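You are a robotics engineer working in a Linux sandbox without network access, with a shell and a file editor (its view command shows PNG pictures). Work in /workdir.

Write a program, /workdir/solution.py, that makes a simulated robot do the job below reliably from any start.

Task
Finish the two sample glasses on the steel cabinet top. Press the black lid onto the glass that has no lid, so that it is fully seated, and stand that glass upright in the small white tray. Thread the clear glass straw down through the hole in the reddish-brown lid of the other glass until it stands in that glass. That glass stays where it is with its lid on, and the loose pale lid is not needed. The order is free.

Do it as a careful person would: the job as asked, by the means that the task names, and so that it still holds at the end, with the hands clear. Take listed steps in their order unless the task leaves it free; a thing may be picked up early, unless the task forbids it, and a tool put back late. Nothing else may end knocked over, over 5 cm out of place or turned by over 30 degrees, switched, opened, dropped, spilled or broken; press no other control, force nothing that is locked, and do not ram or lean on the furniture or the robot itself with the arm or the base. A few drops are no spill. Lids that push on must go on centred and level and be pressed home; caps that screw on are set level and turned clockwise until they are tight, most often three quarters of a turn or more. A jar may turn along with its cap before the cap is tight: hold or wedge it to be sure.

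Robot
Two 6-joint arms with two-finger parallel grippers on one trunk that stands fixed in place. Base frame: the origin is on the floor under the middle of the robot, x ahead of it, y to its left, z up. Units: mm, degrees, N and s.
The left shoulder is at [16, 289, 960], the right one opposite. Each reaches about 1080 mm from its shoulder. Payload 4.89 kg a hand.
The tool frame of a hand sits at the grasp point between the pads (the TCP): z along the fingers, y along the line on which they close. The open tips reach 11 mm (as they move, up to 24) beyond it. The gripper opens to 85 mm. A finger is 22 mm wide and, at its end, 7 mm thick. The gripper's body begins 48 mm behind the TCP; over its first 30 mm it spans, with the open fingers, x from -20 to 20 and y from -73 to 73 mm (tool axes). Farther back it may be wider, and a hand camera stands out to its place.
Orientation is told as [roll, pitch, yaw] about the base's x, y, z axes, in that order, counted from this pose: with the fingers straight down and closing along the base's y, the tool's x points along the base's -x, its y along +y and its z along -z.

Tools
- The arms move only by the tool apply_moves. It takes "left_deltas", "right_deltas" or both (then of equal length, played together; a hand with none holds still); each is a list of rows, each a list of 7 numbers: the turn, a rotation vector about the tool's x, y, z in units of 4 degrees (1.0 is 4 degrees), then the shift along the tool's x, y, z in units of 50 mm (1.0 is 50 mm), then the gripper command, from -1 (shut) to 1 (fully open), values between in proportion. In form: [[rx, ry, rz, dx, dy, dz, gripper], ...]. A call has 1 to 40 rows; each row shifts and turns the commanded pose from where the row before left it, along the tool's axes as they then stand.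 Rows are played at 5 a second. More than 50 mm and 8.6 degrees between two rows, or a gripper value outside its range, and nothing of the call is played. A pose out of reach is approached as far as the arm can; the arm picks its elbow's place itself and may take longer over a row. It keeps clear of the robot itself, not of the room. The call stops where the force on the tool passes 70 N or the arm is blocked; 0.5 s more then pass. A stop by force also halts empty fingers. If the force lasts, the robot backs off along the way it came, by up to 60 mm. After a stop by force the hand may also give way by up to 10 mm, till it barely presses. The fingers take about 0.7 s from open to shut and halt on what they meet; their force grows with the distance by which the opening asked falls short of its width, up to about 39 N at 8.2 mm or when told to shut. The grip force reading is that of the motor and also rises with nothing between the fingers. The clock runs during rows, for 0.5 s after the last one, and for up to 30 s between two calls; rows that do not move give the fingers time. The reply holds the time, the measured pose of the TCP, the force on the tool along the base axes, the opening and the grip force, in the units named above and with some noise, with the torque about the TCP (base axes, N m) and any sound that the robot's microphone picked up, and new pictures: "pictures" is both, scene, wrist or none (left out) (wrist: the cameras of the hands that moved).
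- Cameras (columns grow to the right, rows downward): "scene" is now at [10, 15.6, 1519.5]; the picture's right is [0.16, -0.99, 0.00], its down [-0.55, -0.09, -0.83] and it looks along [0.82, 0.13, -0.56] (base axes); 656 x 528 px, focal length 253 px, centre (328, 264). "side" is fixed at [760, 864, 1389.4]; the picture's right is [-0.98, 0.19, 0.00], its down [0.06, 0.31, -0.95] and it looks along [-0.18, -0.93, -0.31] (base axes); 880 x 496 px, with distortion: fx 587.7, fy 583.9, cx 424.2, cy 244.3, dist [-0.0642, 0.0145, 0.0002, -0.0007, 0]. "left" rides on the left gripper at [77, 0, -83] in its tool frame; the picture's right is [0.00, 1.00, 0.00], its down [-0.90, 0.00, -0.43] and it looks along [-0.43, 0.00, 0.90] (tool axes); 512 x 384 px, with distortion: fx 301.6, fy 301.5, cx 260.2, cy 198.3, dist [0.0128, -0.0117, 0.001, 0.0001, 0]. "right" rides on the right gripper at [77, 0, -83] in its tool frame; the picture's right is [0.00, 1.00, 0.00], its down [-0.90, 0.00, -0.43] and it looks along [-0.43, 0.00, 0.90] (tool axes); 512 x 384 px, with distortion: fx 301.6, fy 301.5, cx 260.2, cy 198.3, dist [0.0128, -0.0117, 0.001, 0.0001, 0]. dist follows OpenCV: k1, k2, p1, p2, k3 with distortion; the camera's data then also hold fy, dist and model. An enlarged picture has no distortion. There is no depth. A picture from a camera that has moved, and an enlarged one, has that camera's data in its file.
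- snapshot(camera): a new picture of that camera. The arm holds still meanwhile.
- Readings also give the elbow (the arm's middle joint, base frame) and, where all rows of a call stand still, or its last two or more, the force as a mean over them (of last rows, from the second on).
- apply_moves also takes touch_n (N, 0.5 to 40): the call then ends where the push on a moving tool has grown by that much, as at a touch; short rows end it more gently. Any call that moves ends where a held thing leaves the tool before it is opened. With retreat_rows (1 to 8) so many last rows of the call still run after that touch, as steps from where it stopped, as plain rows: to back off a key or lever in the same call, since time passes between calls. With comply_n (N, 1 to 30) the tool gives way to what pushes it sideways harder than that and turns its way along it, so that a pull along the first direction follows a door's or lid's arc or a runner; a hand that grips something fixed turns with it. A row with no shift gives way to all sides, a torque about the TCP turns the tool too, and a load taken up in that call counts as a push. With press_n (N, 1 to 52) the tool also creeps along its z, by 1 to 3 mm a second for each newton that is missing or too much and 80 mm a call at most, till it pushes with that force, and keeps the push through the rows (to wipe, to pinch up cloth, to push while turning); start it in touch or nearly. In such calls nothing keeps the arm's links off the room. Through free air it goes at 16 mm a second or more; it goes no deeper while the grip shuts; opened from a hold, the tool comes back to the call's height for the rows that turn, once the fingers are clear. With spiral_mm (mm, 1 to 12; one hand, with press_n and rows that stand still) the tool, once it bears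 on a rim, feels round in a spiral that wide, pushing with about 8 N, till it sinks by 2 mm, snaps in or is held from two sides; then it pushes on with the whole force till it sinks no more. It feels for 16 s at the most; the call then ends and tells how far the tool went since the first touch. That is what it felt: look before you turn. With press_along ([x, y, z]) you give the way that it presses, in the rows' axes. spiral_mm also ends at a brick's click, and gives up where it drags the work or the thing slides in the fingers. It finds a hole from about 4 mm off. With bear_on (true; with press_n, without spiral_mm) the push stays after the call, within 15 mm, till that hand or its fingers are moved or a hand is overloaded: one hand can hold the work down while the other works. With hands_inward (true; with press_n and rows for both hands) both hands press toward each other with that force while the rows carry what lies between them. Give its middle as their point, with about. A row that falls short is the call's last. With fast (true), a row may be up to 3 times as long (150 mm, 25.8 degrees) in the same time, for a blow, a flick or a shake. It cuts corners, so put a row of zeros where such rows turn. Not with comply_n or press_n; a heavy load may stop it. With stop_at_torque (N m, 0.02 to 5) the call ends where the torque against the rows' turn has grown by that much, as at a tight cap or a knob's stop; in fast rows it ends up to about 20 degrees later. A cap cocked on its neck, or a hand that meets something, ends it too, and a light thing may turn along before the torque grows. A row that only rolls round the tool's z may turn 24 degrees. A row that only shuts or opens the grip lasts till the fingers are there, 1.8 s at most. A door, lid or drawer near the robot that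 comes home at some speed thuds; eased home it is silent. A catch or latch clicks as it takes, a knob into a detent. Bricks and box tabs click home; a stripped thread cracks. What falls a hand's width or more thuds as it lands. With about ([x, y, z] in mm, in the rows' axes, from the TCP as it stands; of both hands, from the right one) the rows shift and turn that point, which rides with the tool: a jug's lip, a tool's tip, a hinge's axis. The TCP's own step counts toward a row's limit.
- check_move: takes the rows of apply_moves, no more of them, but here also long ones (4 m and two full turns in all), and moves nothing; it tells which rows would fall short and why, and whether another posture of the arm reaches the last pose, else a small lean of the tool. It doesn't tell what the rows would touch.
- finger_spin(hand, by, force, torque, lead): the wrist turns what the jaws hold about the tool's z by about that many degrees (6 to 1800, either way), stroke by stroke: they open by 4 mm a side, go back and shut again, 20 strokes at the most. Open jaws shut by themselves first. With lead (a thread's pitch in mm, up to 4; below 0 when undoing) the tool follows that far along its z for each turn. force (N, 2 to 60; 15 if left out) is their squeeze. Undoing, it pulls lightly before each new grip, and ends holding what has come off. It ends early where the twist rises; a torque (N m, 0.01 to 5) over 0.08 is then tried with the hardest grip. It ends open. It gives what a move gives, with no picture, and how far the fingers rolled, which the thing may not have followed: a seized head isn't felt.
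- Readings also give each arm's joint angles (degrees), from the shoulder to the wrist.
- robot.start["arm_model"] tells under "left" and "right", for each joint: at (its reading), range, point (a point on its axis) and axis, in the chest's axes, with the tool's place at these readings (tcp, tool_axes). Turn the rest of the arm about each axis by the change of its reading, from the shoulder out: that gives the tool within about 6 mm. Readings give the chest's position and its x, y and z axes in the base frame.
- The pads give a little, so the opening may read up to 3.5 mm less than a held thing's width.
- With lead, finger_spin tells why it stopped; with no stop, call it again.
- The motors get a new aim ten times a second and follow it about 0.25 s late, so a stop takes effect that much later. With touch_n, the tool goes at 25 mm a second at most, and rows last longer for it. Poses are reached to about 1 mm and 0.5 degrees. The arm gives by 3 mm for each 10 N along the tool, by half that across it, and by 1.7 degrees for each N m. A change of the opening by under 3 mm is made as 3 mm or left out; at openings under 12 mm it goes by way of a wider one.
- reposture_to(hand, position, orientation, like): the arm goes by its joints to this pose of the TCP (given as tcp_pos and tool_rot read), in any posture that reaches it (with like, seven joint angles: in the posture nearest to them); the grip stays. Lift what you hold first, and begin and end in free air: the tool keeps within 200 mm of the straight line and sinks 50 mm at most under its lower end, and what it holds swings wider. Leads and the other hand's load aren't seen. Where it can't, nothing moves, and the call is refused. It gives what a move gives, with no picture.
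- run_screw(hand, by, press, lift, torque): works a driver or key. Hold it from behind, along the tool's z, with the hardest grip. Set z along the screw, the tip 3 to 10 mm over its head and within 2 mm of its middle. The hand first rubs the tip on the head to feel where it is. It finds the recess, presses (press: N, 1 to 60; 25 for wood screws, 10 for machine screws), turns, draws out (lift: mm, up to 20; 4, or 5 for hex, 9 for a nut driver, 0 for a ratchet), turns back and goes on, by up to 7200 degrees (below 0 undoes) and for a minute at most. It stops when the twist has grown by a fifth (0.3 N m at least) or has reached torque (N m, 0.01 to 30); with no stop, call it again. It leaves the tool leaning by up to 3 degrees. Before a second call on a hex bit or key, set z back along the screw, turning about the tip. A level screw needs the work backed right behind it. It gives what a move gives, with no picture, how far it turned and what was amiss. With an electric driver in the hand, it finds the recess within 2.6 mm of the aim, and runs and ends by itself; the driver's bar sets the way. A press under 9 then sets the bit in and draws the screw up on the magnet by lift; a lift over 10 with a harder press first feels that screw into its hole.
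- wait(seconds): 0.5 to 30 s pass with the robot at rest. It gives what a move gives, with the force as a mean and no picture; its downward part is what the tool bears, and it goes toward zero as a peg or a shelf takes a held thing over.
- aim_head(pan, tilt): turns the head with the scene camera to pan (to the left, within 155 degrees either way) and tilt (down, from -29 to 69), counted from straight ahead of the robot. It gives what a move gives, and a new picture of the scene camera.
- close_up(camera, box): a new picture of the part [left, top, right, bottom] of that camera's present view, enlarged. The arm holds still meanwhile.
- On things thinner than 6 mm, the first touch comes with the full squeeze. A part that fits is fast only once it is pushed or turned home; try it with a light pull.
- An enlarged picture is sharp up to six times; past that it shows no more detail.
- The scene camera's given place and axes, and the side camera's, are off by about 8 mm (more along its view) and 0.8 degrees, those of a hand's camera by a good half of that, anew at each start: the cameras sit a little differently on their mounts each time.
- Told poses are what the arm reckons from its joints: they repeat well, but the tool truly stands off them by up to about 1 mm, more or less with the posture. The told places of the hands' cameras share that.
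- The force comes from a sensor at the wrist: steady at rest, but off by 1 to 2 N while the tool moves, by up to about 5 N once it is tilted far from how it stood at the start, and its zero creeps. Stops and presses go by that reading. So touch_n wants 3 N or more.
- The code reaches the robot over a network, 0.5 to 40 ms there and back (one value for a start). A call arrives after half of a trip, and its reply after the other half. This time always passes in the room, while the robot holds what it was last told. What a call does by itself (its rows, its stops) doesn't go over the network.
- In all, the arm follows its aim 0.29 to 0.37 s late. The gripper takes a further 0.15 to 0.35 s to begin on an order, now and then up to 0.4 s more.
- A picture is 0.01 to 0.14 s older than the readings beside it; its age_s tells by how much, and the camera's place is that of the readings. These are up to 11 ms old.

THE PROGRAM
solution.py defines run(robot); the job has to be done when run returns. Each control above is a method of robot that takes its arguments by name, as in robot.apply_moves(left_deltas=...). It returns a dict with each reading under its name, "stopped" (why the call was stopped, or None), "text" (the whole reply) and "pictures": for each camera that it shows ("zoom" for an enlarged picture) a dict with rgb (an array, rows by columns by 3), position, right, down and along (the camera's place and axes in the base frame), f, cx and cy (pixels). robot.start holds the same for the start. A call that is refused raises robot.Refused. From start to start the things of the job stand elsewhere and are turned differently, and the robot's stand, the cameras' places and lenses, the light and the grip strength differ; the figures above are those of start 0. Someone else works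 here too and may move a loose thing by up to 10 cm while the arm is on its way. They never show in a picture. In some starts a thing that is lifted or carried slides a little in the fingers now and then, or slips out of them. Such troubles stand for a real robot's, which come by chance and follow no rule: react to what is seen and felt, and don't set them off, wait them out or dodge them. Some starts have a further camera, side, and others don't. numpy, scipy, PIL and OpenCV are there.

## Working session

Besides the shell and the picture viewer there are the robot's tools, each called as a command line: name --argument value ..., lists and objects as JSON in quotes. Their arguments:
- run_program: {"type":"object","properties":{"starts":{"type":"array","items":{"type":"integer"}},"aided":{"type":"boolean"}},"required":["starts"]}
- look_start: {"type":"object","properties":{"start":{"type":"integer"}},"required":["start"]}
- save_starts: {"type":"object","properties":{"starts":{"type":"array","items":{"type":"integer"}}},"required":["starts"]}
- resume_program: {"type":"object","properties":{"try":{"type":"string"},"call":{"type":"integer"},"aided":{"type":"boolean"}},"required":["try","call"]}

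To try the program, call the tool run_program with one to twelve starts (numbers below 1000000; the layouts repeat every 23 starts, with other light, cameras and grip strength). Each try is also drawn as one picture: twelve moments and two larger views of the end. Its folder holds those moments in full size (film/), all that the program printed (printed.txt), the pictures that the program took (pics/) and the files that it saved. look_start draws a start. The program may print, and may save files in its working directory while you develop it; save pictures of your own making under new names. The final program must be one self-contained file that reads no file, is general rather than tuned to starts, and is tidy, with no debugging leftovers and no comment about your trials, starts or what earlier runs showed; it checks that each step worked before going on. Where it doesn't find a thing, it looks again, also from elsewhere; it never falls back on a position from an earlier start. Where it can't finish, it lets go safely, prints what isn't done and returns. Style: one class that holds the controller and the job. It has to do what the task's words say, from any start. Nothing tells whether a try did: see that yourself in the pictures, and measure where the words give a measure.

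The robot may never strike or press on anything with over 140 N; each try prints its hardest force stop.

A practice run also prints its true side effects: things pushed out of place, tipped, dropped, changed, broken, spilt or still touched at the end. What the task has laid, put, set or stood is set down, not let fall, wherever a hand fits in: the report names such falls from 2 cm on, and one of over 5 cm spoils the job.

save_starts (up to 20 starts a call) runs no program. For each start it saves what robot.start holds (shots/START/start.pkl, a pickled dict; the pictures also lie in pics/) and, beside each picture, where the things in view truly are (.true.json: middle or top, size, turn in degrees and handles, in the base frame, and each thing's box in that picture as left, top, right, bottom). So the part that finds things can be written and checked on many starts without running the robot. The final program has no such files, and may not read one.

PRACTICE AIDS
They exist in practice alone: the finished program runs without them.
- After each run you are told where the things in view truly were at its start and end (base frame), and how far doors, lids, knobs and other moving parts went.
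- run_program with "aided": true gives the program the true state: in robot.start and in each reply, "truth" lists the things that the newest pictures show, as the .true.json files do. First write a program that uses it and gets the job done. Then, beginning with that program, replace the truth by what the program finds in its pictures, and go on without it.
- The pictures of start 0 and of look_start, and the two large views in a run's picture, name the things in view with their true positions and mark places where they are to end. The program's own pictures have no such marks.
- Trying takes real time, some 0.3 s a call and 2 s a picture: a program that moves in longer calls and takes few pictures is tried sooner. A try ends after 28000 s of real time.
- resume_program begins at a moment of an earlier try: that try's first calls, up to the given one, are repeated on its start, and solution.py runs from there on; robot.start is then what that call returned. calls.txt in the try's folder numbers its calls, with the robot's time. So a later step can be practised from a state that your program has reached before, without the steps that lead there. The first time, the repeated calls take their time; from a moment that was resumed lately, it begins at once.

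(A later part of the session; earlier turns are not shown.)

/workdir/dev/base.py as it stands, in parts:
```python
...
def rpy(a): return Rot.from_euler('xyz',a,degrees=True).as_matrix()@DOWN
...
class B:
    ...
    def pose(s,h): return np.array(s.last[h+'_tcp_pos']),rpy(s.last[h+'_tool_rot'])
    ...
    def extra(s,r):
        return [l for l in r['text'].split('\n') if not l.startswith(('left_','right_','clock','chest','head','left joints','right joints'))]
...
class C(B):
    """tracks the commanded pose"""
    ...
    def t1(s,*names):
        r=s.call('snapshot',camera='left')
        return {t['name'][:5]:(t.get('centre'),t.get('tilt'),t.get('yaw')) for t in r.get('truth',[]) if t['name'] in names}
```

resume_program --try "runs/019_start8" --call 22 --aided true

```text
start 8: the program ran to its end; ended at 155 s after 90 calls; force stops 0; side effects: lidded glass is still touched; lidded glass/cap is still touched; picture: runs/042_start8/film.png
truly, at the start (base frame, mm): drinking glass middle [447.0, 127.0, 985.0], turned 84.0 degrees; white weighing tray top [595.0, 222.0, 913.0], turned 132.0 degrees; glass straw middle [682.0, -226.0, 915.0], turned -3.0 degrees; dark-lidded drinking glass middle [600.0, 50.0, 985.0], turned 148.0 degrees; dark bamboo lid middle [600.0, 50.0, 1058.0], turned 148.0 degrees; black plastic lid middle [460.0, -35.0, 927.0], turned -45.0 degrees
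truly, at the end (base frame, mm): drinking glass middle [447.0, 127.0, 985.0], turned 84.0 degrees; white weighing tray top [595.0, 222.0, 913.0], turned 132.0 degrees; glass straw middle [682.0, -226.0, 915.0], turned -3.0 degrees; dark-lidded drinking glass middle [600.0, 50.0, 985.0], turned 148.0 degrees; dark bamboo lid middle [601.0, 50.0, 1067.0], turned 148.0 degrees; black plastic lid middle [460.0, -35.0, 927.0], turned -45.0 degrees; weighing tray middle [595.0, 222.0, 917.0], turned 132.0 degrees; top supply cabinet drawer middle [618.0, 89.0, 779.0], slid to 0.0 (shut 0.0, open 475.0); second supply cabinet drawer middle [618.0, 89.0, 635.0], slid to 0.0 (shut 0.0, open 475.0); bamboo lid middle [976.0, 71.0, 919.0], turned -45.0 degrees
truly, parts that move: top supply cabinet drawer slides from 0 (shut) to 475 (open) mm: 0 at the start, 0 to 0 on the way, 0 at the end; second supply cabinet drawer slides from 0 (shut) to 475 (open) mm: 0 at the start, 0 to 0 on the way, 0 at the end
[596.5, 46.8, 1022.2] [-2.8, -0.6, 2.0] [] []
1077 -1.5 0.8 [599.1, 50.1, 1076.9] [0.1, -0.1, 0.1] [3.1, -0.7, -0.9] [0.1, -0.01, 0.01] R [596.5, 46.8, 1022.2] [-2.9, -0.6, 2.2] [] []
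1077 -2 0.8 [599.2, 50.3, 1076.9] [0.1, -0.2, 0.1] [3.6, -1.0, -1.0] [0.13, -0.02, 0.01] R [596.3, 46.8, 1022.2] [-3.1, -0.4, 2.3] [] []
1077 -1.5 0.8 [599.2, 50.3, 1076.8] [0.1, -0.1, 0.1] [3.4, -0.8, -1.2] [0.09, -0.05, 0.01] R [596.3, 46.8, 1022.2] [-3.3, -0.3, 2.2] [] []
1077 -1 0.8 [599.6, 50.2, 1076.8] [0.1, -0.1, 0.1] [2.6, -0.9, -1.2] [0.11, -0.01, 0.01] R [596.6, 46.8, 1022.2] [-2.8, -0.4, 2.1] [] []
1077 -0.5 0.8 [599.5, 50.2, 1076.8] [0.1, -0.1, 0.1] [2.5, -0.9, -1.1] [0.1, -0.01, 0.01] R [596.6, 46.8, 1022.2] [-2.7, -0.5, 2.3] [] []
1077 0 0.8 [599.7, 50.4, 1076.7] [0.1, -0.1, 0.1] [1.8, -0.9, -0.9] [0.12, 0.02, 0.01] R [596.8, 46.8, 1022.2] [-1.8, -0.8, 2.3] [] []

1080.5 0 0.8 [600.1, 50.2, 1079.2] [0.1, 0.0, 0.1] [0.1, -0.8, -5.0] [0.09, -0.03, -0.01] R [597.0, 47.0, 1023.0] [-0.6, -0.1, 4.7] [] []
1078 0 0.8 [600.2, 50.3, 1078.6] [0.2, 0.0, 0.1] [-0.2, -0.5, -0.9] [0.12, -0.05, 0.0] R [597.2, 46.9, 1022.0] [-0.1, -0.4, 3.2] [] []
1076 0 0.8 [599.8, 50.2, 1078.0] [0.1, -0.1, 0.1] [-0.2, -0.9, 2.9] [0.16, -0.07, 0.0] R [597.2, 46.9, 1022.0] [0.3, -0.6, 2.7] [] []

1081.5 0 0.8 [599.9, 50.4, 1080.7] [0.1, 0.0, 0.1] [-0.7, -0.5, -5.6] [0.05, -0.06, -0.01] R [597.3, 46.9, 1023.1] [0.5, 0.3, 5.6] [] []
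1078 0 0.8 [599.9, 50.4, 1079.4] [0.2, 0.0, 0.1] [-0.7, -0.1, 1.5] [0.03, -0.12, 0.01] R [596.9, 46.9, 1022.2] [0.3, -0.3, 2.7] [] []
1076 0 0.8 [600.2, 50.3, 1077.3] [0.2, 0.0, 0.1] [-0.2, -0.2, 2.5] [0.01, -0.09, 0.0] R [596.9, 46.9, 1022.2] [0.0, -0.4, 2.6] [] []

1082.5 0 0.8 [600.1, 50.3, 1081.7] [0.1, 0.0, 0.1] [0.0, -0.4, -1.6] [0.07, 0.02, -0.02] R [597.2, 46.9, 1022.0] [-0.8, -0.5, 1.6] [] []
1078 0 0.8 [600.0, 50.1, 1080.4] [0.1, -0.1, 0.1] [0.0, -0.3, 3.3] [-0.09, 0.06, -0.01] R [597.1, 47.0, 1022.0] [-0.3, -0.7, 0.9] [] []
1076 0 0.8 [599.9, 50.1, 1080.3] [-0.1, -0.2, 0.1] [-0.5, 0.9, 7.6] [-0.18, -0.07, 0.01] R [597.0, 47.0, 1022.0] [-0.2, -1.1, 1.0] [] []

1085 0 0.8 [600.0, 50.0, 1085.2] [0.2, 0.0, 0.1] [-0.3, -0.1, -1.4] [0.0, -0.04, 0.01] R [597.2, 47.0, 1022.0] [-0.2, -0.1, 2.7] [] []
1078 0 0.8 [600.3, 50.0, 1080.3] [0.0, 0.0, 0.1] [-0.8, 0.1, 3.6] [-0.05, -0.03, -0.02] R [597.1, 47.0, 1022.0] [0.4, -0.7, 3.6] [] []
1076 0 0.8 [600.2, 50.0, 1080.3] [0.0, -0.2, 0.1] [-1.5, 0.6, 9.2] [-0.11, -0.01, 0.0] R [597.1, 47.0, 1022.0] [-0.3, -1.4, 3.5] [] []
```

```bash
cd /workdir; d=$(ls -d runs/*|tail -1); cat $d/printed.txt | cut -c1-260
```

```text
1077 0 0.8 [599.8, 50.1, 1076.9] [0.2, 0.0, 0.1] [0.0, 0.7, -0.7] [-0.03, -0.01, 0.01] R [596.8, 46.7, 1022.1] [-0.6, -1.3, 1.9] [] []
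1077 0 1.3 [600.1, 50.5, 1077.0] [0.1, 0.0, 0.1] [0.4, -0.7, -1.2] [-0.02, -0.04, 0.01] R [596.8, 47.0, 1022.1] [-0.6, -0.2, 2.2] [] []
1077 0 1.8 [600.1, 50.9, 1077.1] [0.0, 0.0, 0.1] [0.6, -2.5, -1.0] [-0.08, -0.05, 0.01] R [597.0, 47.4, 1022.1] [-0.9, 1.4, 2.4] [] []
1077 0 2.3 [600.1, 50.9, 1077.0] [0.0, 0.0, 0.1] [0.6, -2.4, -0.9] [-0.09, -0.04, 0.0] R [597.1, 47.4, 1022.1] [-1.0, 1.6, 2.6] [] []
1077 0 2.8 [600.0, 51.2, 1077.0] [0.0, 0.0, 0.1] [0.8, -3.2, -0.8] [-0.08, -0.02, 0.01] R [597.0, 47.6, 1022.1] [-0.8, 1.9, 2.6] [] []
1077 0 2.3 [600.0, 51.2, 1077.0] [0.0, 0.0, 0.1] [0.6, -3.1, -1.2] [-0.08, -0.04, 0.01] R [597.0, 47.6, 1022.1] [-1.0, 2.0, 2.7] [] []
1077 0 1.8 [600.1, 50.8, 1076.9] [0.1, 0.0, 0.1] [0.5, -2.1, -0.7] [-0.04, -0.03, 0.0] R [597.1, 47.4, 1022.1] [-0.9, 1.2, 2.3] [] []
1077 0 1.3 [600.1, 50.8, 1076.9] [0.1, 0.0, 0.1] [0.5, -2.1, -1.0] [-0.05, -0.03, 0.0] R [597.1, 47.4, 1022.1] [-0.7, 1.3, 2.6] [] []
1077 0 0.8 [600.2, 50.6, 1076.9] [0.1, 0.0, 0.1] [0.1, -1.4, -1.0] [-0.01, -0.07, 0.01] R [597.1, 47.2, 1022.0] [-0.4, 0.6, 2.3] [] []
1077 0 0.3 [600.1, 49.8, 1076.9] [0.2, 0.0, 0.1] [-0.1, 1.3, -1.1] [0.07, -0.01, 0.02] R [597.2, 46.6, 1021.8] [0.2, -2.1, 1.5] [] []
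1077 0 -0.2 [600.1, 49.8, 1076.8] [0.2, 0.0, 0.1] [-0.3, 1.2, -0.8] [0.09, -0.02, 0.01] R [597.1, 46.6, 1021.9] [0.2, -2.5, 1.8] [] []
1077 0 -0.7 [600.1, 49.4, 1076.9] [0.3, 0.0, 0.1] [-0.1, 2.3, -0.9] [0.1, 0.03, 0.02] R [597.2, 46.3, 1021.9] [0.2, -3.3, 2.0] [] []
1077 0 -1.2 [600.2, 49.3, 1076.7] [0.3, 0.0, 0.1] [-0.5, 2.9, -0.9] [0.09, 0.0, 0.02] R [597.2, 46.2, 1021.9] [0.4, -3.5, 1.9] [] []
1077 0 -0.7 [600.2, 49.3, 1076.7] [0.3, 0.0, 0.1] [-0.6, 2.9, -1.1] [0.08, -0.02, 0.01] R [597.2, 46.2, 1021.9] [0.2, -3.5, 1.7] [] []
1077 0 -0.2 [600.1, 49.7, 1076.7] [0.2, 0.0, 0.1] [-0.8, 1.9, -1.3] [0.07, -0.04, 0.02] R [597.1, 46.4, 1021.9] [0.3, -2.7, 1.6] [] []
1077 0 0.3 [600.1, 49.7, 1076.6] [0.2, 0.0, 0.1] [-0.7, 2.0, -1.2] [0.07, -0.03, 0.02] R [597.1, 46.4, 1021.9] [0.4, -3.0, 1.7] [] []
1077 0 0.8 [600.0, 49.7, 1076.9] [0.2, 0.0, 0.1] [-0.4, 1.0, -1.1] [0.05, -0.02, 0.02] R [597.1, 46.6, 1021.9] [0.1, -2.0, 1.6] [] []

1077 0.5 0.8 [600.0, 49.7, 1076.9] [0.2, 0.0, 0.1] [-0.1, 1.0, -1.1] [0.07, 0.01, 0.02] R [597.1, 46.6, 1021.9] [-0.3, -2.1, 2.0] [] []
1077 1 0.8 [600.6, 50.4, 1077.1] [0.2, 0.0, 0.1] [-1.7, 0.0, -2.0] [0.08, -0.01, 0.01] R [597.6, 46.9, 1021.9] [1.7, -1.0, 2.4] [] []
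1077 1.5 0.8 [600.8, 50.5, 1077.1] [0.2, 0.1, 0.1] [-2.8, 0.0, -1.5] [0.07, 0.05, 0.0] R [597.7, 46.9, 1021.9] [2.4, -0.8, 2.8] [] []
1077 2 0.8 [601.1, 50.4, 1077.1] [0.2, 0.1, 0.1] [-3.3, 0.1, -1.3] [0.07, 0.06, 0.01] R [598.1, 46.8, 1022.1] [2.8, -1.1, 2.7] [] []
1077 1.5 0.8 [601.1, 50.4, 1077.1] [0.2, 0.1, 0.1] [-3.3, 0.2, -1.2] [0.05, 0.06, 0.0] R [598.1, 46.8, 1022.0] [2.9, -1.1, 2.8] [] []
1077 1 0.8 [600.7, 50.5, 1077.1] [0.2, 0.1, 0.1] [-2.0, 0.0, -1.4] [0.08, 0.05, 0.01] R [597.8, 46.8, 1022.0] [2.0, -1.1, 2.3] [] []
1077 0.5 0.8 [600.5, 50.5, 1077.0] [0.2, 0.0, 0.1] [-1.2, -0.2, -1.1] [0.05, 0.01, 0.01] R [597.6, 46.9, 1022.0] [1.4, -0.6, 2.3] [] []
1077 0 0.8 [599.5, 50.1, 1076.9] [0.2, -0.1, 0.1] [1.9, -0.8, -1.2] [0.12, 0.0, 0.01] R [596.8, 46.8, 1022.2] [-1.9, 0.0, 2.1] [] []
1077 -0.5 0.8 [599.5, 50.1, 1076.9] [0.1, -0.1, 0.1] [2.0, -0.8, -1.1] [0.12, 0.0, 0.01] R [596.8, 46.8, 1022.2] [-2.0, -0.2, 2.1] [] []
1077 -1 0.8 [599.1, 50.1, 1076.9] [0.1, -0.1, 0.1] [3.1, -0.7, -1.0] [0.09, -0.02, 0.02] R [596.5, 46.8, 1022.2] [-2.8, -0.6, 2.0] [] []
1077 -1.5 0.8 [599.1, 50.1, 1076.9] [0.1, -0.1, 0.1] [3.1, -0.7, -0.9] [0.1, -0.01, 0.01] R [596.5, 46.8, 1022.2] [-2.9, -0.6, 2.2] [] []
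1077 -2 0.8 [599.2, 50.3, 1076.9] [0.1, -0.2, 0.1] [3.6, -1.0, -1.0] [0.13, -0.02, 0.01] R [596.3, 46.8, 1022.2] [-3.1, -0.4, 2.3] [] []
1077 -1.5 0.8 [599.2, 50.3, 1076.8] [0.1, -0.1, 0.1] [3.4, -0.8, -1.2] [0.09, -0.05, 0.01] R [596.3, 46.8, 1022.2] [-3.3, -0.3, 2.2] [] []
1077 -1 0.8 [599.6, 50.2, 1076.8] [0.1, -0.1, 0.1] [2.6, -0.9, -1.2] [0.11, -0.01, 0.01] R [596.6, 46.8, 1022.2] [-2.8, -0.4, 2.1] [] []
1077 -0.5 0.8 [599.5, 50.2, 1076.8] [0.1, -0.1, 0.1] [2.5, -0.9, -1.1] [0.1, -0.01, 0.01] R [596.6, 46.8, 1022.2] [-2.7, -0.5, 2.3] [] []
1077 0 0.8 [599.7, 50.4, 1076.7] [0.1, -0.1, 0.1] [1.8, -0.9, -0.9] [0.12, 0.02, 0.01] R [596.8, 46.8, 1022.2] [-1.8, -0.8, 2.3] [] []

1080.5 0 0.8 [600.1, 50.2, 1079.2] [0.1, 0.0, 0.1] [0.1, -0.8, -5.0] [0.09, -0.03, -0.01] R [597.0, 47.0, 1023.0] [-0.6, -0.1, 4.7] [] []
1078 0 0.8 [600.2, 50.3, 1078.6] [0.2, 0.0, 0.1] [-0.2, -0.5, -0.9] [0.12, -0.05, 0.0] R [597.2, 46.9, 1022.0] [-0.1, -0.4, 3.2] [] []
1076 0 0.8 [599.8, 50.2, 1078.0] [0.1, -0.1, 0.1] [-0.2, -0.9, 2.9] [0.16, -0.07, 0.0] R [597.2, 46.9, 1022.0] [0.3, -0.6, 2.7] [] []

1081.5 0 0.8 [599.9, 50.4, 1080.7] [0.1, 0.0, 0.1] [-0.7, -0.5, -5.6] [0.05, -0.06, -0.01] R [597.3, 46.9, 1023.1] [0.5, 0.3, 5.6] [] []
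1078 0 0.8 [599.9, 50.4, 1079.4] [0.2, 0.0, 0.1] [-0.7, -0.1, 1.5] [0.03, -0.12, 0.01] R [596.9, 46.9, 1022.2] [0.3, -0.3, 2.7] [] []
1076 0 0.8 [600.2, 50.3, 1077.3] [0.2, 0.0, 0.1] [-0.2, -0.2, 2.5] [0.01, -0.09, 0.0] R [596.9, 46.9, 1022.2] [0.0, -0.4, 2.6] [] []

1082.5 0 0.8 [600.1, 50.3, 1081.7] [0.1, 0.0, 0.1] [0.0, -0.4, -1.6] [0.07, 0.02, -0.02] R [597.2, 46.9, 1022.0] [-0.8, -0.5, 1.6] [] []
1078 0 0.8 [600.0, 50.1, 1080.4] [0.1, -0.1, 0.1] [0.0, -0.3, 3.3] [-0.09, 0.06, -0.01] R [597.1, 47.0, 1022.0] [-0.3, -0.7, 0.9] [] []
1076 0 0.8 [599.9, 50.1, 1080.3] [-0.1, -0.2, 0.1] [-0.5, 0.9, 7.6] [-0.18, -0.07, 0.01] R [597.0, 47.0, 1022.0] [-0.2, -1.1, 1.0] [] []

1085 0 0.8 [600.0, 50.0, 1085.2] [0.2, 0.0, 0.1] [-0.3, -0.1, -1.4] [0.0, -0.04, 0.01] R [597.2, 47.0, 1022.0] [-0.2, -0.1, 2.7] [] []
1078 0 0.8 [600.3, 50.0, 1080.3] [0.0, 0.0, 0.1] [-0.8, 0.1, 3.6] [-0.05, -0.03, -0.02] R [597.1, 47.0, 1022.0] [0.4, -0.7, 3.6] [] []
1076 0 0.8 [600.2, 50.0, 1080.3] [0.0, -0.2, 0.1] [-1.5, 0.6, 9.2] [-0.11, -0.01, 0.0] R [597.1, 47.0, 1022.0] [-0.3, -1.4, 3.5] [] []
```

```bash
cd /workdir; cat > dev/e1.py <<'EOF'
import io,contextlib
def run(robot):
    b=C(robot); b.g={'left':-1,'right':-1}
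    G=np.array([600,50.8,0.]); R=rpy([0,0,0]); a=np.array([0,0,21.3])
    b.cmd['left']=(np.array([600,50,1095.]),R)
    N=('dark bamboo lid','dark-lidded drinking glass')
    def q(f,*a,**k):
        with contextlib.redirect_stdout(io.StringIO()): return f(*a,**k)
    def show(tag,r0):
        r=q(b.still,'left',3); p,Rm=b.pose('left')
        print(tag,p+Rm@a-G-[0,0,1058.9],r['left_tool_rot'],r['left_wrist_force'],r['left_wrist_torque'],'R',r['right_tcp_pos'],b.extra(r0),r0['stopped'])
        return (p+Rm@a)[2]-1058.9
    for th in (1,2,3,0):
      for be in (-90,0):
        u=np.array([np.cos(np.radians(be)),np.sin(np.radians(be)),0])
        Rk=Rot.from_rotvec(np.cross([0,0,1],u)*np.radians(th)).as_matrix()@R
        P=lambda x,y,z: G+[x,y,1058.9+z]-Rk@a
        q(b.line,'left',P(0,0,4),Rk,step=2,turn=1,about=a)
        print('tilt',th,be)
        show('down',q(b.line,'left',P(0,0,-2.5),Rk,step=1))
        for rad in (1,2,3):
            poses=[(P(rad*np.cos(t)*min(1,t/1.5),rad*np.sin(t)*min(1,t/1.5),-2.5),Rk) for t in np.linspace(0,6*np.pi,38)]+[(P(0,0,-2.5),Rk)]
            d=show('rad %g'%rad,q(b.path,'left',poses))
        d=show('push',q(b.line,'left',P(0,0,-6),Rk,step=1))
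        if d<-2.5: print('IN'); return
        q(b.line,'left',P(0,0,4),Rk,step=2)
EOF
cat dev/base.py dev/e1.py > solution.py
```

```text
(no output)
```

resume_program --try "runs/019_start8" --call 46 --aided true

```text
start 8: the program ran to its end; ended at 347 s after 96 calls; force stops 0; side effects: lidded glass is still touched; lidded glass/cap is still touched; picture: runs/043_start8/film.png
truly, at the start (base frame, mm): drinking glass middle [447.0, 127.0, 985.0], turned 84.0 degrees; white weighing tray top [595.0, 222.0, 913.0], turned 132.0 degrees; glass straw middle [682.0, -226.0, 915.0], turned -3.0 degrees; dark-lidded drinking glass middle [600.0, 50.0, 985.0], turned 148.0 degrees; dark bamboo lid middle [600.0, 50.0, 1058.0], turned 148.0 degrees; black plastic lid middle [460.0, -35.0, 927.0], turned -45.0 degrees
truly, at the end (base frame, mm): drinking glass middle [447.0, 127.0, 985.0], turned 84.0 degrees; white weighing tray top [595.0, 222.0, 913.0], turned 132.0 degrees; glass straw middle [682.0, -226.0, 915.0], turned -3.0 degrees; dark-lidded drinking glass middle [601.0, 50.0, 985.0], turned 148.0 degrees; dark bamboo lid middle [600.0, 51.0, 1073.0], turned 145.0 degrees; black plastic lid middle [460.0, -35.0, 927.0], turned -45.0 degrees; weighing tray middle [595.0, 222.0, 917.0], turned 132.0 degrees; top supply cabinet drawer middle [618.0, 89.0, 779.0], slid to 0.0 (shut 0.0, open 475.0); second supply cabinet drawer middle [618.0, 89.0, 635.0], slid to 0.0 (shut 0.0, open 475.0); bamboo lid middle [976.0, 71.0, 919.0], turned -45.0 degrees
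truly, parts that move: top supply cabinet drawer slides from 0 (shut) to 475 (open) mm: 0 at the start, 0 to 0 on the way, 0 at the end; second supply cabinet drawer slides from 0 (shut) to 475 (open) mm: 0 at the start, 0 to 0 on the way, 0 at the end
ad 3 [-0.04 -0.28 -0.79] [-0.2, 2.0, 0.1] [-1.0, -0.7, 2.4] [-0.04, 0.03, 0.03] R [597.2, 47.0, 1022.2] [] None
push [-0.01 -0.38 -0.99] [-0.2, 1.9, 0.1] [-1.4, -0.3, 8.9] [0.05, 0.01, 0.09] R [597.1, 46.9, 1022.3] [] None
tilt 3 -90
down [-0.1  -0.36  0.83] [2.8, 0.0, 0.2] [-0.1, -0.2, 4.0] [-0.06, 0.05, -0.02] R [597.1, 47.0, 1022.1] [] None
rad 1 [-0.37 -0.15 -1.17] [3.1, -0.1, 0.2] [1.5, 0.0, 1.7] [0.15, -0.13, 0.0] R [596.6, 46.8, 1022.1] [] None
rad 2 [-0.03  0.05 -1.27] [3.1, -0.2, 0.2] [0.7, -1.6, 2.2] [0.12, -0.17, -0.02] R [596.9, 47.1, 1022.1] [] None
rad 3 [-0.17 -0.09 -1.27] [3.0, -0.1, 0.2] [1.5, -0.8, -0.2] [0.0, -0.05, 0.02] R [596.8, 47.0, 1022.1] [] None
push [-0.03 -0.17 -1.56] [3.3, -0.2, 0.2] [0.1, -0.2, 7.7] [0.16, -0.04, 0.05] R [597.0, 46.8, 1022.1] [] None
tilt 3 0
down [-0.91 -0.09 -0.07] [0.3, 3.0, 0.1] [-0.4, -0.7, 2.0] [0.17, -0.03, -0.03] R [597.1, 47.0, 1022.0] [] None
rad 1 [-0.61 -0.13 -0.37] [0.2, 3.0, 0.1] [0.3, -1.5, 2.4] [0.15, 0.01, -0.03] R [597.2, 47.1, 1022.0] [] None
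rad 2 [-0.41 -0.29 -0.67] [0.3, 3.0, 0.1] [0.2, -0.7, 2.3] [0.13, -0.04, -0.02] R [596.9, 47.2, 1022.0] [] None
rad 3 [-0.58 -0.16 -0.77] [0.1, 2.9, -0.1] [1.4, -1.8, 2.5] [0.16, 0.01, -0.04] R [596.9, 47.2, 1022.0] [] None
push [-0.54 -0.35 -0.97] [0.4, 2.8, 0.0] [0.5, -0.7, 8.4] [0.36, 0.03, -0.01] R [596.9, 47.1, 1022.0] [] None
tilt 0 -90
down [-1.26  0.47 -0.8 ] [0.2, -0.1, 0.0] [-0.4, 0.5, 2.4] [0.04, -0.1, -0.01] R [597.1, 47.1, 1022.0] [] None
rad 1 [-0.93  0.17 -0.8 ] [0.2, -0.2, -0.1] [1.0, -1.0, 2.2] [0.11, -0.1, -0.06] R [596.9, 47.1, 1022.0] [] None
rad 2 [-0.73  0.07 -0.9 ] [0.2, -0.2, 0.0] [1.1, -0.8, 2.6] [0.11, -0.12, -0.02] R [596.7, 47.2, 1022.0] [] None
rad 3 [-0.93 -0.23 -0.8 ] [0.2, -0.2, 0.0] [1.3, -0.4, 2.5] [0.14, -0.02, 0.02] R [596.7, 47.0, 1022.0] [] None
push [-0.69 -0.39 -0.8 ] [0.3, -0.3, 0.0] [0.0, -0.8, 7.9] [0.25, -0.09, 0.06] R [596.9, 46.9, 1022.0] [] None
tilt 0 0
down [-0.46  0.27 -0.9 ] [0.2, -0.1, 0.0] [0.1, 0.1, -0.8] [0.01, 0.0, 0.0] R [597.1, 47.0, 1022.0] [] None
rad 1 [-0.06  0.27 -0.9 ] [0.2, -0.1, 0.0] [-0.3, -1.2, -0.5] [0.08, -0.05, -0.02] R [597.1, 47.1, 1022.0] [] None
rad 2 [-0.46  0.07 -1.  ] [0.2, -0.1, 0.0] [0.3, -0.4, -0.6] [0.06, -0.04, 0.02] R [597.0, 47.0, 1022.0] [] None
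rad 3 [-0.56 -0.03 -0.9 ] [0.2, -0.1, 0.0] [-0.5, -0.7, -1.3] [0.1, -0.05, -0.02] R [597.1, 47.0, 1022.0] [] None
push [-0.43 -0.13 -0.9 ] [0.2, -0.2, 0.0] [-0.6, -1.3, 7.1] [0.11, -0.01, 0.02] R [597.1, 46.9, 1022.0] [] None
```

```bash
cd /workdir; d=$(ls -d runs/*|tail -1); cat $d/printed.txt | cut -c1-260
```

```text
tilt 1 -90
down [ 0.2  -0.83  0.6 ] [1.0, 0.0, 0.1] [-0.3, 0.1, 2.6] [-0.08, 0.04, 0.0] R [597.0, 46.8, 1022.2] [] None
rad 1 [ 0.26 -0.52 -0.09] [1.3, 0.1, 0.1] [0.1, 0.1, 4.2] [0.14, 0.07, 0.03] R [597.1, 46.6, 1022.2] [] None
rad 2 [ 0.14 -0.32 -0.29] [1.3, -0.1, 0.1] [0.6, -0.4, 3.4] [0.16, 0.0, 0.0] R [597.0, 46.8, 1022.3] [] None
rad 3 [ 0.37 -0.39 -0.2 ] [1.1, -0.2, 0.0] [0.1, -0.2, 1.8] [0.08, -0.01, 0.06] R [597.1, 46.8, 1022.3] [] None
push [ 0.31 -0.52 -0.29] [1.3, -0.3, 0.0] [-1.2, 0.0, 8.7] [0.28, -0.05, -0.02] R [597.1, 46.7, 1022.3] [] None
tilt 1 0
down [-0.47 -0.85 -0.2 ] [-0.4, 1.0, 0.0] [0.1, -0.4, 2.9] [-0.03, 0.05, -0.01] R [597.1, 46.8, 1022.3] [] None
rad 1 [-0.07 -0.71 -0.2 ] [-0.3, 1.0, 0.0] [-1.3, 0.4, 4.1] [-0.07, 0.02, 0.0] R [597.1, 46.8, 1022.3] [] None
rad 2 [-0.01 -0.77 -0.7 ] [-0.2, 1.1, 0.0] [0.6, 0.7, 2.4] [0.0, 0.1, -0.02] R [597.0, 46.6, 1022.3] [] None
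rad 3 [-0.01 -0.57 -0.8 ] [-0.2, 1.1, 0.0] [0.1, 0.1, 2.8] [0.02, 0.01, 0.03] R [597.0, 46.7, 1022.3] [] None
push [ 0.39 -0.65 -1.4 ] [-0.4, 1.1, 0.1] [-0.1, 0.1, 7.8] [-0.12, 0.05, 0.03] R [597.1, 46.7, 1022.3] [] None
tilt 2 -90
down [ 0.34 -0.81  0.91] [1.6, -0.1, 0.0] [-1.1, 0.3, 5.6] [-0.13, -0.02, -0.02] R [597.1, 46.8, 1022.3] [] None
rad 1 [ 0.54 -0.61  0.71] [1.6, -0.1, 0.0] [-0.7, 0.7, 6.1] [-0.24, 0.04, 0.01] R [597.0, 46.9, 1022.3] [] None
rad 2 [-0.06 -0.32 -0.59] [2.1, -0.1, 0.0] [0.3, -0.1, 2.2] [0.14, -0.09, -0.03] R [596.8, 46.8, 1022.3] [] None
rad 3 [ 0.14 -0.18 -0.78] [2.2, -0.1, 0.0] [0.6, -0.5, 2.8] [0.12, 0.0, 0.0] R [597.0, 46.8, 1022.3] [] None
push [-0.03 -0.35 -0.98] [2.3, -0.2, 0.1] [0.9, 0.0, 9.4] [0.16, 0.11, -0.01] R [596.9, 46.7, 1022.3] [] None
tilt 2 0
down [ 0.03 -0.47  0.61] [-0.2, 1.8, 0.0] [-0.6, 0.5, 3.3] [-0.09, 0.01, 0.01] R [597.1, 46.8, 1022.3] [] None
rad 1 [ 0.09 -0.63 -0.19] [0.2, 1.9, 0.0] [-1.5, 0.1, 4.3] [0.17, -0.05, 0.02] R [597.2, 46.7, 1022.3] [] None
rad 2 [-0.01 -0.46 -0.19] [0.1, 1.9, 0.0] [0.1, -0.8, 4.0] [0.15, -0.01, -0.01] R [597.2, 46.8, 1022.3] [] None
rad 3 [-0.04 -0.28 -0.79] [-0.2, 2.0, 0.1] [-1.0, -0.7, 2.4] [-0.04, 0.03, 0.03] R [597.2, 47.0, 1022.2] [] None
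push [-0.01 -0.38 -0.99] [-0.2, 1.9, 0.1] [-1.4, -0.3, 8.9] [0.05, 0.01, 0.09] R [597.1, 46.9, 1022.3] [] None
tilt 3 -90
down [-0.1  -0.36  0.83] [2.8, 0.0, 0.2] [-0.1, -0.2, 4.0] [-0.06, 0.05, -0.02] R [597.1, 47.0, 1022.1] [] None
rad 1 [-0.37 -0.15 -1.17] [3.1, -0.1, 0.2] [1.5, 0.0, 1.7] [0.15, -0.13, 0.0] R [596.6, 46.8, 1022.1] [] None
rad 2 [-0.03  0.05 -1.27] [3.1, -0.2, 0.2] [0.7, -1.6, 2.2] [0.12, -0.17, -0.02] R [596.9, 47.1, 1022.1] [] None
rad 3 [-0.17 -0.09 -1.27] [3.0, -0.1, 0.2] [1.5, -0.8, -0.2] [0.0, -0.05, 0.02] R [596.8, 47.0, 1022.1] [] None
push [-0.03 -0.17 -1.56] [3.3, -0.2, 0.2] [0.1, -0.2, 7.7] [0.16, -0.04, 0.05] R [597.0, 46.8, 1022.1] [] None
tilt 3 0
down [-0.91 -0.09 -0.07] [0.3, 3.0, 0.1] [-0.4, -0.7, 2.0] [0.17, -0.03, -0.03] R [597.1, 47.0, 1022.0] [] None
rad 1 [-0.61 -0.13 -0.37] [0.2, 3.0, 0.1] [0.3, -1.5, 2.4] [0.15, 0.01, -0.03] R [597.2, 47.1, 1022.0] [] None
rad 2 [-0.41 -0.29 -0.67] [0.3, 3.0, 0.1] [0.2, -0.7, 2.3] [0.13, -0.04, -0.02] R [596.9, 47.2, 1022.0] [] None
rad 3 [-0.58 -0.16 -0.77] [0.1, 2.9, -0.1] [1.4, -1.8, 2.5] [0.16, 0.01, -0.04] R [596.9, 47.2, 1022.0] [] None
push [-0.54 -0.35 -0.97] [0.4, 2.8, 0.0] [0.5, -0.7, 8.4] [0.36, 0.03, -0.01] R [596.9, 47.1, 1022.0] [] None
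tilt 0 -90
down [-1.26  0.47 -0.8 ] [0.2, -0.1, 0.0] [-0.4, 0.5, 2.4] [0.04, -0.1, -0.01] R [597.1, 47.1, 1022.0] [] None
rad 1 [-0.93  0.17 -0.8 ] [0.2, -0.2, -0.1] [1.0, -1.0, 2.2] [0.11, -0.1, -0.06] R [596.9, 47.1, 1022.0] [] None
rad 2 [-0.73  0.07 -0.9 ] [0.2, -0.2, 0.0] [1.1, -0.8, 2.6] [0.11, -0.12, -0.02] R [596.7, 47.2, 1022.0] [] None
rad 3 [-0.93 -0.23 -0.8 ] [0.2, -0.2, 0.0] [1.3, -0.4, 2.5] [0.14, -0.02, 0.02] R [596.7, 47.0, 1022.0] [] None
push [-0.69 -0.39 -0.8 ] [0.3, -0.3, 0.0] [0.0, -0.8, 7.9] [0.25, -0.09, 0.06] R [596.9, 46.9, 1022.0] [] None
tilt 0 0
down [-0.46  0.27 -0.9 ] [0.2, -0.1, 0.0] [0.1, 0.1, -0.8] [0.01, 0.0, 0.0] R [597.1, 47.0, 1022.0] [] None
rad 1 [-0.06  0.27 -0.9 ] [0.2, -0.1, 0.0] [-0.3, -1.2, -0.5] [0.08, -0.05, -0.02] R [597.1, 47.1, 1022.0] [] None
rad 2 [-0.46  0.07 -1.  ] [0.2, -0.1, 0.0] [0.3, -0.4, -0.6] [0.06, -0.04, 0.02] R [597.0, 47.0, 1022.0] [] None
rad 3 [-0.56 -0.03 -0.9 ] [0.2, -0.1, 0.0] [-0.5, -0.7, -1.3] [0.1, -0.05, -0.02] R [597.1, 47.0, 1022.0] [] None
push [-0.43 -0.13 -0.9 ] [0.2, -0.2, 0.0] [-0.6, -1.3, 7.1] [0.11, -0.01, 0.02] R [597.1, 46.9, 1022.0] [] None
```

```bash
cd /workdir; cat > dev/e1.py <<'EOF'
import io,contextlib
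def run(robot):
    b=C(robot); b.g={'left':-1,'right':-1}
    G=np.array([600,50.5,0.]); R=rpy([0,0,0]); a=np.array([0,0,21.3])
    b.cmd['left']=(np.array([600,50,1095.]),R)
    N=('dark bamboo lid','dark-lidded drinking glass')
    def q(f,*a,**k):
        with contextlib.redirect_stdout(io.StringIO()): return f(*a,**k)
    def show(tag,r0):
        r=q(b.still,'left',3); p,Rm=b.pose('left')
        t=list(b.t1(*N).values())
        print(tag,p+Rm@a-G-[0,0,1058.9],r['left_tool_rot'],r['left_wrist_force'],r['left_wrist_torque'],'R',r['right_tcp_pos'],b.extra(r0),r0['stopped'],t)
        return t
    P=lambda x,y,z: G+[x,y,1058.9+z]-R@a
    for k,(dx,dy) in enumerate([(0,0),(0,0.3),(0.3,0),(0,-0.3),(-0.3,0)]):
        show('up',q(b.line,'left',P(dx,dy,38),R,step=20))
        t=show('fast',q(b.line,'left',P(dx,dy,-9),R,step=50))
        if t[-1][0][2]<1063: print('IN'); return
EOF
cat dev/base.py dev/e1.py > solution.py
```

```text
(no output)
```

resume_program --try "runs/019_start8" --call 46 --aided true

```text
start 8: the program ran to its end; ended at 67 s after 30 calls; force stops 0; side effects: lidded glass/cap came off; lidded glass is still touched; lidded glass/cap is still touched; picture: runs/044_start8/film.png
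truly, at the start (base frame, mm): drinking glass middle [447.0, 127.0, 985.0], turned 84.0 degrees; white weighing tray top [595.0, 222.0, 913.0], turned 132.0 degrees; glass straw middle [682.0, -226.0, 915.0], turned -3.0 degrees; dark-lidded drinking glass middle [600.0, 50.0, 985.0], turned 148.0 degrees; dark bamboo lid middle [600.0, 50.0, 1058.0], turned 148.0 degrees; black plastic lid middle [460.0, -35.0, 927.0], turned -45.0 degrees
truly, at the end (base frame, mm): drinking glass middle [447.0, 127.0, 985.0], turned 84.0 degrees; white weighing tray top [595.0, 222.0, 913.0], turned 132.0 degrees; glass straw middle [682.0, -226.0, 915.0], turned -3.0 degrees; dark-lidded drinking glass middle [600.0, 50.0, 985.0], turned 148.0 degrees; dark bamboo lid middle [599.0, 49.0, 1067.0], turned 147.0 degrees; black plastic lid middle [460.0, -35.0, 927.0], turned -45.0 degrees; weighing tray middle [595.0, 222.0, 917.0], turned 132.0 degrees; top supply cabinet drawer middle [618.0, 89.0, 779.0], slid to 0.0 (shut 0.0, open 475.0); second supply cabinet drawer middle [618.0, 89.0, 635.0], slid to 0.0 (shut 0.0, open 475.0); bamboo lid middle [976.0, 71.0, 919.0], turned -45.0 degrees
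truly, parts that move: top supply cabinet drawer slides from 0 (shut) to 475 (open) mm: 0 at the start, 0 to 0 on the way, 0 at the end; second supply cabinet drawer slides from 0 (shut) to 475 (open) mm: 0 at the start, 0 to 0 on the way, 0 at the end
up [-0.2  -1.03 38.3 ] [0.2, 0.0, 0.1] [0.4, -0.4, -0.6] [0.04, 0.07, 0.0] R [597.1, 46.8, 1022.2] [] None [([601.0, 50.0, 985.0], 0, 148.0), ([600.0, 50.0, 1105.0], 0, 148.0)]
fast [ 0.31 -0.5  -2.9 ] [0.0, -0.3, 0.1] [0.0, 1.3, 12.3] [-0.04, -0.01, 0.07] R [596.9, 46.6, 1022.2] [] None [([600.0, 50.0, 985.0], 0, 148.0), ([600.0, 50.0, 1066.0], 4, 148.0)]
up [-0.   -0.63 38.8 ] [0.2, 0.0, 0.1] [-0.2, -0.5, -1.4] [0.06, -0.01, -0.01] R [597.0, 46.9, 1022.2] [] None [([601.0, 50.0, 985.0], 0, 148.0), ([600.0, 50.0, 1108.0], 4, 148.0)]
fast [ 0.27 -0.06 -4.8 ] [0.1, -0.2, -0.3] [1.2, 0.4, 9.2] [0.13, -0.01, -0.22] R [596.7, 46.6, 1022.2] [] None [([600.0, 50.0, 985.0], 0, 148.0), ([600.0, 50.0, 1066.0], 7, 147.0)]
up [-0.2  -1.03 38.7 ] [0.2, 0.0, 0.1] [-0.1, -0.7, -1.1] [0.1, -0.03, -0.02] R [597.1, 46.9, 1022.0] [] None [([600.0, 50.0, 986.0], 2, 148.0), ([600.0, 49.0, 1109.0], 6, 147.0)]
fast [ 0.17 -1.14 -5.1 ] [-0.1, -0.2, -0.1] [-1.5, 0.2, 8.3] [-0.02, -0.03, -0.12] R [597.3, 46.7, 1021.2] [] None [([600.0, 50.0, 985.0], 1, 148.0), ([600.0, 49.0, 1066.0], 10, 147.0)]
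up [-0.   -0.93 38.4 ] [0.2, 0.0, 0.1] [0.8, 0.2, -1.1] [-0.04, 0.12, -0.01] R [597.2, 47.1, 1022.0] [] None [([600.0, 50.0, 986.0], 1, 148.0), ([599.0, 49.0, 1110.0], 9, 147.0)]
fast [-0.03 -0.75 -5.5 ] [0.4, -0.2, 0.0] [-0.8, 0.1, 6.9] [0.17, -0.05, -0.08] R [597.2, 47.0, 1021.7] [] None [([600.0, 50.0, 985.0], 1, 148.0), ([599.0, 49.0, 1066.0], 10, 147.0)]
up [-0.8  -1.03 38.5 ] [0.2, 0.0, 0.1] [-0.5, -0.5, -2.0] [0.08, -0.08, -0.01] R [597.2, 47.1, 1022.0] [] None [([600.0, 50.0, 986.0], 1, 148.0), ([599.0, 49.0, 1110.0], 10, 147.0)]
fast [-0.56 -0.79 -5.3 ] [0.3, -0.1, 0.2] [0.0, -0.9, 7.0] [0.24, 0.1, 0.04] R [597.1, 47.2, 1021.7] [] None [([600.0, 50.0, 985.0], 1, 148.0), ([599.0, 49.0, 1067.0], 12, 147.0)]
```

```bash
cd /workdir; d=$(ls -d runs/*|tail -1); cat $d/printed.txt | cut -c1-300
```

```text
up [-0.2  -1.03 38.3 ] [0.2, 0.0, 0.1] [0.4, -0.4, -0.6] [0.04, 0.07, 0.0] R [597.1, 46.8, 1022.2] [] None [([601.0, 50.0, 985.0], 0, 148.0), ([600.0, 50.0, 1105.0], 0, 148.0)]
fast [ 0.31 -0.5  -2.9 ] [0.0, -0.3, 0.1] [0.0, 1.3, 12.3] [-0.04, -0.01, 0.07] R [596.9, 46.6, 1022.2] [] None [([600.0, 50.0, 985.0], 0, 148.0), ([600.0, 50.0, 1066.0], 4, 148.0)]
up [-0.   -0.63 38.8 ] [0.2, 0.0, 0.1] [-0.2, -0.5, -1.4] [0.06, -0.01, -0.01] R [597.0, 46.9, 1022.2] [] None [([601.0, 50.0, 985.0], 0, 148.0), ([600.0, 50.0, 1108.0], 4, 148.0)]
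fast [ 0.27 -0.06 -4.8 ] [0.1, -0.2, -0.3] [1.2, 0.4, 9.2] [0.13, -0.01, -0.22] R [596.7, 46.6, 1022.2] [] None [([600.0, 50.0, 985.0], 0, 148.0), ([600.0, 50.0, 1066.0], 7, 147.0)]
up [-0.2  -1.03 38.7 ] [0.2, 0.0, 0.1] [-0.1, -0.7, -1.1] [0.1, -0.03, -0.02] R [597.1, 46.9, 1022.0] [] None [([600.0, 50.0, 986.0], 2, 148.0), ([600.0, 49.0, 1109.0], 6, 147.0)]
fast [ 0.17 -1.14 -5.1 ] [-0.1, -0.2, -0.1] [-1.5, 0.2, 8.3] [-0.02, -0.03, -0.12] R [597.3, 46.7, 1021.2] [] None [([600.0, 50.0, 985.0], 1, 148.0), ([600.0, 49.0, 1066.0], 10, 147.0)]
up [-0.   -0.93 38.4 ] [0.2, 0.0, 0.1] [0.8, 0.2, -1.1] [-0.04, 0.12, -0.01] R [597.2, 47.1, 1022.0] [] None [([600.0, 50.0, 986.0], 1, 148.0), ([599.0, 49.0, 1110.0], 9, 147.0)]
fast [-0.03 -0.75 -5.5 ] [0.4, -0.2, 0.0] [-0.8, 0.1, 6.9] [0.17, -0.05, -0.08] R [597.2, 47.0, 1021.7] [] None [([600.0, 50.0, 985.0], 1, 148.0), ([599.0, 49.0, 1066.0], 10, 147.0)]
up [-0.8  -1.03 38.5 ] [0.2, 0.0, 0.1] [-0.5, -0.5, -2.0] [0.08, -0.08, -0.01] R [597.2, 47.1, 1022.0] [] None [([600.0, 50.0, 986.0], 1, 148.0), ([599.0, 49.0, 1110.0], 10, 147.0)]
fast [-0.56 -0.79 -5.3 ] [0.3, -0.1, 0.2] [0.0, -0.9, 7.0] [0.24, 0.1, 0.04] R [597.1, 47.2, 1021.7] [] None [([600.0, 50.0, 985.0], 1, 148.0), ([599.0, 49.0, 1067.0], 12, 147.0)]
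```

```bash
cd /workdir; cat > dev/e1.py <<'EOF'
import io,contextlib
def run(robot):
    b=C(robot); b.g={'left':-1,'right':-1}
    G=np.array([600,50.8,0.]); R=rpy([0,0,0]); a=np.array([0,0,21.3])
    b.cmd['left']=(np.array([600,50,1095.]),R)
    N=('dark bamboo lid','dark-lidded drinking glass')
    def q(f,*a,**k):
        with contextlib.redirect_stdout(io.StringIO()): return f(*a,**k)
    def show(tag,r0):
        r=q(b.still,'left',3); p,Rm=b.pose('left')
        t=list(b.t1(*N).values())
        print(tag,p+Rm@a-G-[0,0,1058.9],r['left_tool_rot'],r['left_wrist_force'],r['left_wrist_torque'],'R',r['right_tcp_pos'],b.extra(r0),r0['stopped'],t)
        return t[-1][0][2]
    for th in (3,):
      for be in (-90,):
        u=np.array([np.cos(np.radians(be)),np.sin(np.radians(be)),0]); v=np.cross([0,0,1],u)
        Rk=Rot.from_rotvec(np.cross([0,0,1],u)*np.radians(th)).as_matrix()@R
        P=lambda x,y,z: G+[x,y,1058.9+z]-Rk@a
        q(b.line,'left',P(0,0,4),Rk,step=2,turn=1,about=a)
        print('tilt',th,be)
        show('down',q(b.line,'left',P(0,0,-2.5),Rk,step=1))
        rad=2
        poses=[(P(rad*np.cos(t)*min(1,t/1.5),rad*np.sin(t)*min(1,t/1.5),-2.5),Rk) for t in np.linspace(0,6*np.pi,38)]+[(P(0,0,-2.5),Rk)]
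        d=show('rad %g'%rad,q(b.path,'left',poses))
        for push in (2,4,6,8,10,12):
            z=-3-push*0.25
            d=show('push %g'%push,q(b.line,'left',P(0,-push,z),Rk,step=1))
            poses=[(P(2.5*np.sin(t),-push,z),Rk) for t in np.linspace(0,4*np.pi,25)]
            d=show('  dith',q(b.path,'left',poses))
            if d<1063: print('IN'); return
EOF
cat dev/base.py dev/e1.py > solution.py
```

```text
(no output)
```

resume_program --try "runs/019_start8" --call 46 --aided true

```text
start 8: the program ran to its end; ended at 115 s after 43 calls; force stops 0; side effects: lidded glass/cap came off; lidded glass is still touched; lidded glass/cap is still touched; picture: runs/045_start8/film.png
truly, at the start (base frame, mm): drinking glass middle [447.0, 127.0, 985.0], turned 84.0 degrees; white weighing tray top [595.0, 222.0, 913.0], turned 132.0 degrees; glass straw middle [682.0, -226.0, 915.0], turned -3.0 degrees; dark-lidded drinking glass middle [600.0, 50.0, 985.0], turned 148.0 degrees; dark bamboo lid middle [600.0, 50.0, 1058.0], turned 148.0 degrees; black plastic lid middle [460.0, -35.0, 927.0], turned -45.0 degrees
truly, at the end (base frame, mm): drinking glass middle [447.0, 127.0, 985.0], turned 84.0 degrees; white weighing tray top [595.0, 222.0, 913.0], turned 132.0 degrees; glass straw middle [682.0, -226.0, 915.0], turned -3.0 degrees; dark-lidded drinking glass middle [600.0, 50.0, 985.0], turned 148.0 degrees; dark bamboo lid middle [601.0, 38.0, 1067.0], turned 148.0 degrees; black plastic lid middle [460.0, -35.0, 927.0], turned -45.0 degrees; weighing tray middle [595.0, 222.0, 917.0], turned 132.0 degrees; top supply cabinet drawer middle [618.0, 89.0, 779.0], slid to 0.0 (shut 0.0, open 475.0); second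 supply cabinet drawer middle [618.0, 89.0, 635.0], slid to 0.0 (shut 0.0, open 475.0); bamboo lid middle [976.0, 71.0, 919.0], turned -45.0 degrees
truly, parts that move: top supply cabinet drawer slides from 0 (shut) to 475 (open) mm: 0 at the start, 0 to 0 on the way, 0 at the end; second supply cabinet drawer slides from 0 (shut) to 475 (open) mm: 0 at the start, 0 to 0 on the way, 0 at the end
] R [597.1, 46.8, 1022.2] [] None [([601.0, 50.0, 985.0], 0, 148.0), ([601.0, 50.0, 1068.0], 2, 148.0)]
rad 2 [ 0.6  -1.57  1.32] [2.5, 0.0, 0.1] [0.2, -1.1, 5.0] [-0.14, -0.04, 0.02] R [596.9, 47.2, 1022.3] [] None [([600.0, 51.0, 985.0], 0, 148.0), ([601.0, 49.0, 1068.0], 2, 148.0)]
push 2 [ 0.6  -2.37  1.32] [2.5, 0.0, 0.1] [-0.3, 1.0, 7.3] [-0.14, 0.04, -0.01] R [597.0, 46.8, 1022.3] [] None [([600.0, 50.0, 985.0], 0, 148.0), ([601.0, 48.0, 1068.0], 2, 148.0)]
  dith [ 0.1  -3.21  1.22] [2.4, 0.0, 0.1] [-0.3, 0.9, 6.5] [-0.2, -0.02, -0.01] R [596.6, 46.7, 1022.3] [] None [([600.0, 50.0, 985.0], 0, 148.0), ([600.0, 47.0, 1068.0], 2, 148.0)]
push 4 [ 0.1  -4.41  1.32] [2.4, 0.0, 0.1] [-1.0, 2.1, 8.5] [-0.2, -0.02, -0.03] R [596.7, 46.4, 1022.4] [] None [([600.0, 50.0, 985.0], 0, 148.0), ([601.0, 46.0, 1068.0], 2, 148.0)]
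  dith [ 0.14 -5.15  1.12] [2.3, -0.1, 0.1] [0.7, 1.2, 8.8] [-0.25, 0.1, 0.01] R [596.6, 46.5, 1022.4] [] None [([600.0, 50.0, 985.0], 0, 148.0), ([601.0, 46.0, 1068.0], 2, 148.0)]
push 6 [ 0.5  -6.11  1.22] [2.4, 0.0, 0.1] [-0.3, 2.4, 8.8] [-0.11, 0.1, -0.02] R [596.7, 46.1, 1022.3] [] None [([600.0, 50.0, 985.0], 0, 148.0), ([601.0, 45.0, 1068.0], 2, 148.0)]
  dith [ 0.27 -6.67  1.22] [2.5, -0.2, 0.1] [0.4, 0.3, 9.5] [-0.16, 0.03, -0.03] R [596.9, 46.8, 1022.3] [] None [([600.0, 50.0, 985.0], 0, 148.0), ([601.0, 44.0, 1068.0], 2, 148.0)]
push 8 [ 0.44 -8.33  1.12] [2.6, -0.1, 0.1] [-1.4, 3.0, 10.1] [-0.05, -0.01, -0.06] R [596.8, 45.8, 1022.3] [] None [([600.0, 50.0, 985.0], 1, 148.0), ([601.0, 42.0, 1068.0], 2, 148.0)]
  dith [ 0.27 -8.67  1.02] [2.5, -0.2, 0.1] [-0.2, 0.0, 9.5] [-0.04, -0.07, 0.0] R [596.6, 46.6, 1022.0] [] None [([600.0, 50.0, 985.0], 0, 148.0), ([601.0, 42.0, 1068.0], 2, 148.0)]
push 10 [  0.31 -10.13   1.02] [2.6, -0.3, 0.1] [0.5, 3.7, 11.8] [-0.16, 0.0, -0.01] R [596.7, 45.7, 1022.3] [] None [([600.0, 50.0, 985.0], 1, 148.0), ([601.0, 41.0, 1068.0], 2, 148.0)]
  dith [  0.07 -10.77   0.72] [2.5, -0.2, 0.1] [0.5, 3.2, 11.1] [-0.28, 0.02, 0.02] R [596.7, 46.0, 1022.2] [] None [([600.0, 50.0, 985.0], 0, 148.0), ([601.0, 40.0, 1067.0], 2, 148.0)]
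push 12 [  0.47 -11.73   0.82] [2.6, -0.2, 0.1] [-1.1, 4.5, 11.5] [-0.24, -0.02, -0.01] R [596.9, 45.7, 1022.3] [] None [([600.0, 50.0, 985.0], 1, 148.0), ([601.0, 39.0, 1067.0], 2, 148.0)]
  dith [  0.07 -12.33   0.72] [2.6, -0.2, 0.1] [-0.2, 3.0, 11.8] [-0.22, -0.02, 0.0] R [596.7, 45.9, 1022.3] [] None [([600.0, 50.0, 985.0], 1, 148.0), ([601.0, 38.0, 1067.0], 2, 148.0)]
```

```bash
cd /workdir; d=$(ls -d runs/*|tail -1); cat $d/printed.txt | cut -c1-300 | head -3
```

```text
tilt 3 -90
down [ 0.06 -0.97  1.42] [2.5, 0.1, 0.1] [-0.5, 0.5, 5.5] [-0.19, 0.01, -0.03] R [597.1, 46.8, 1022.2] [] None [([601.0, 50.0, 985.0], 0, 148.0), ([601.0, 50.0, 1068.0], 2, 148.0)]
rad 2 [ 0.6  -1.57  1.32] [2.5, 0.0, 0.1] [0.2, -1.1, 5.0] [-0.14, -0.04, 0.02] R [596.9, 47.2, 1022.3] [] None [([600.0, 51.0, 985.0], 0, 148.0), ([601.0, 49.0, 1068.0], 2, 148.0)]
```

```bash
cd /workdir; python - <<'EOF'
s=open('dev/e1.py').read()
s=s.replace("q(b.line,'left',P(0,0,4),Rk,step=2,turn=1,about=a)","q(b.line,'left',P(0,3,4),Rk,step=2,turn=1,about=a)")
s=s.replace("show('down',q(b.line,'left',P(0,0,-2.5),Rk,step=1))","show('down',q(b.line,'left',P(0,3,-1),Rk,step=1)); show('in',q(b.line,'left',P(0,0,-2.5),Rk,step=0.5))")
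open('dev/e1.py','w').write(s)
EOF
cat dev/base.py dev/e1.py > solution.py
```

```text
(no output)
```

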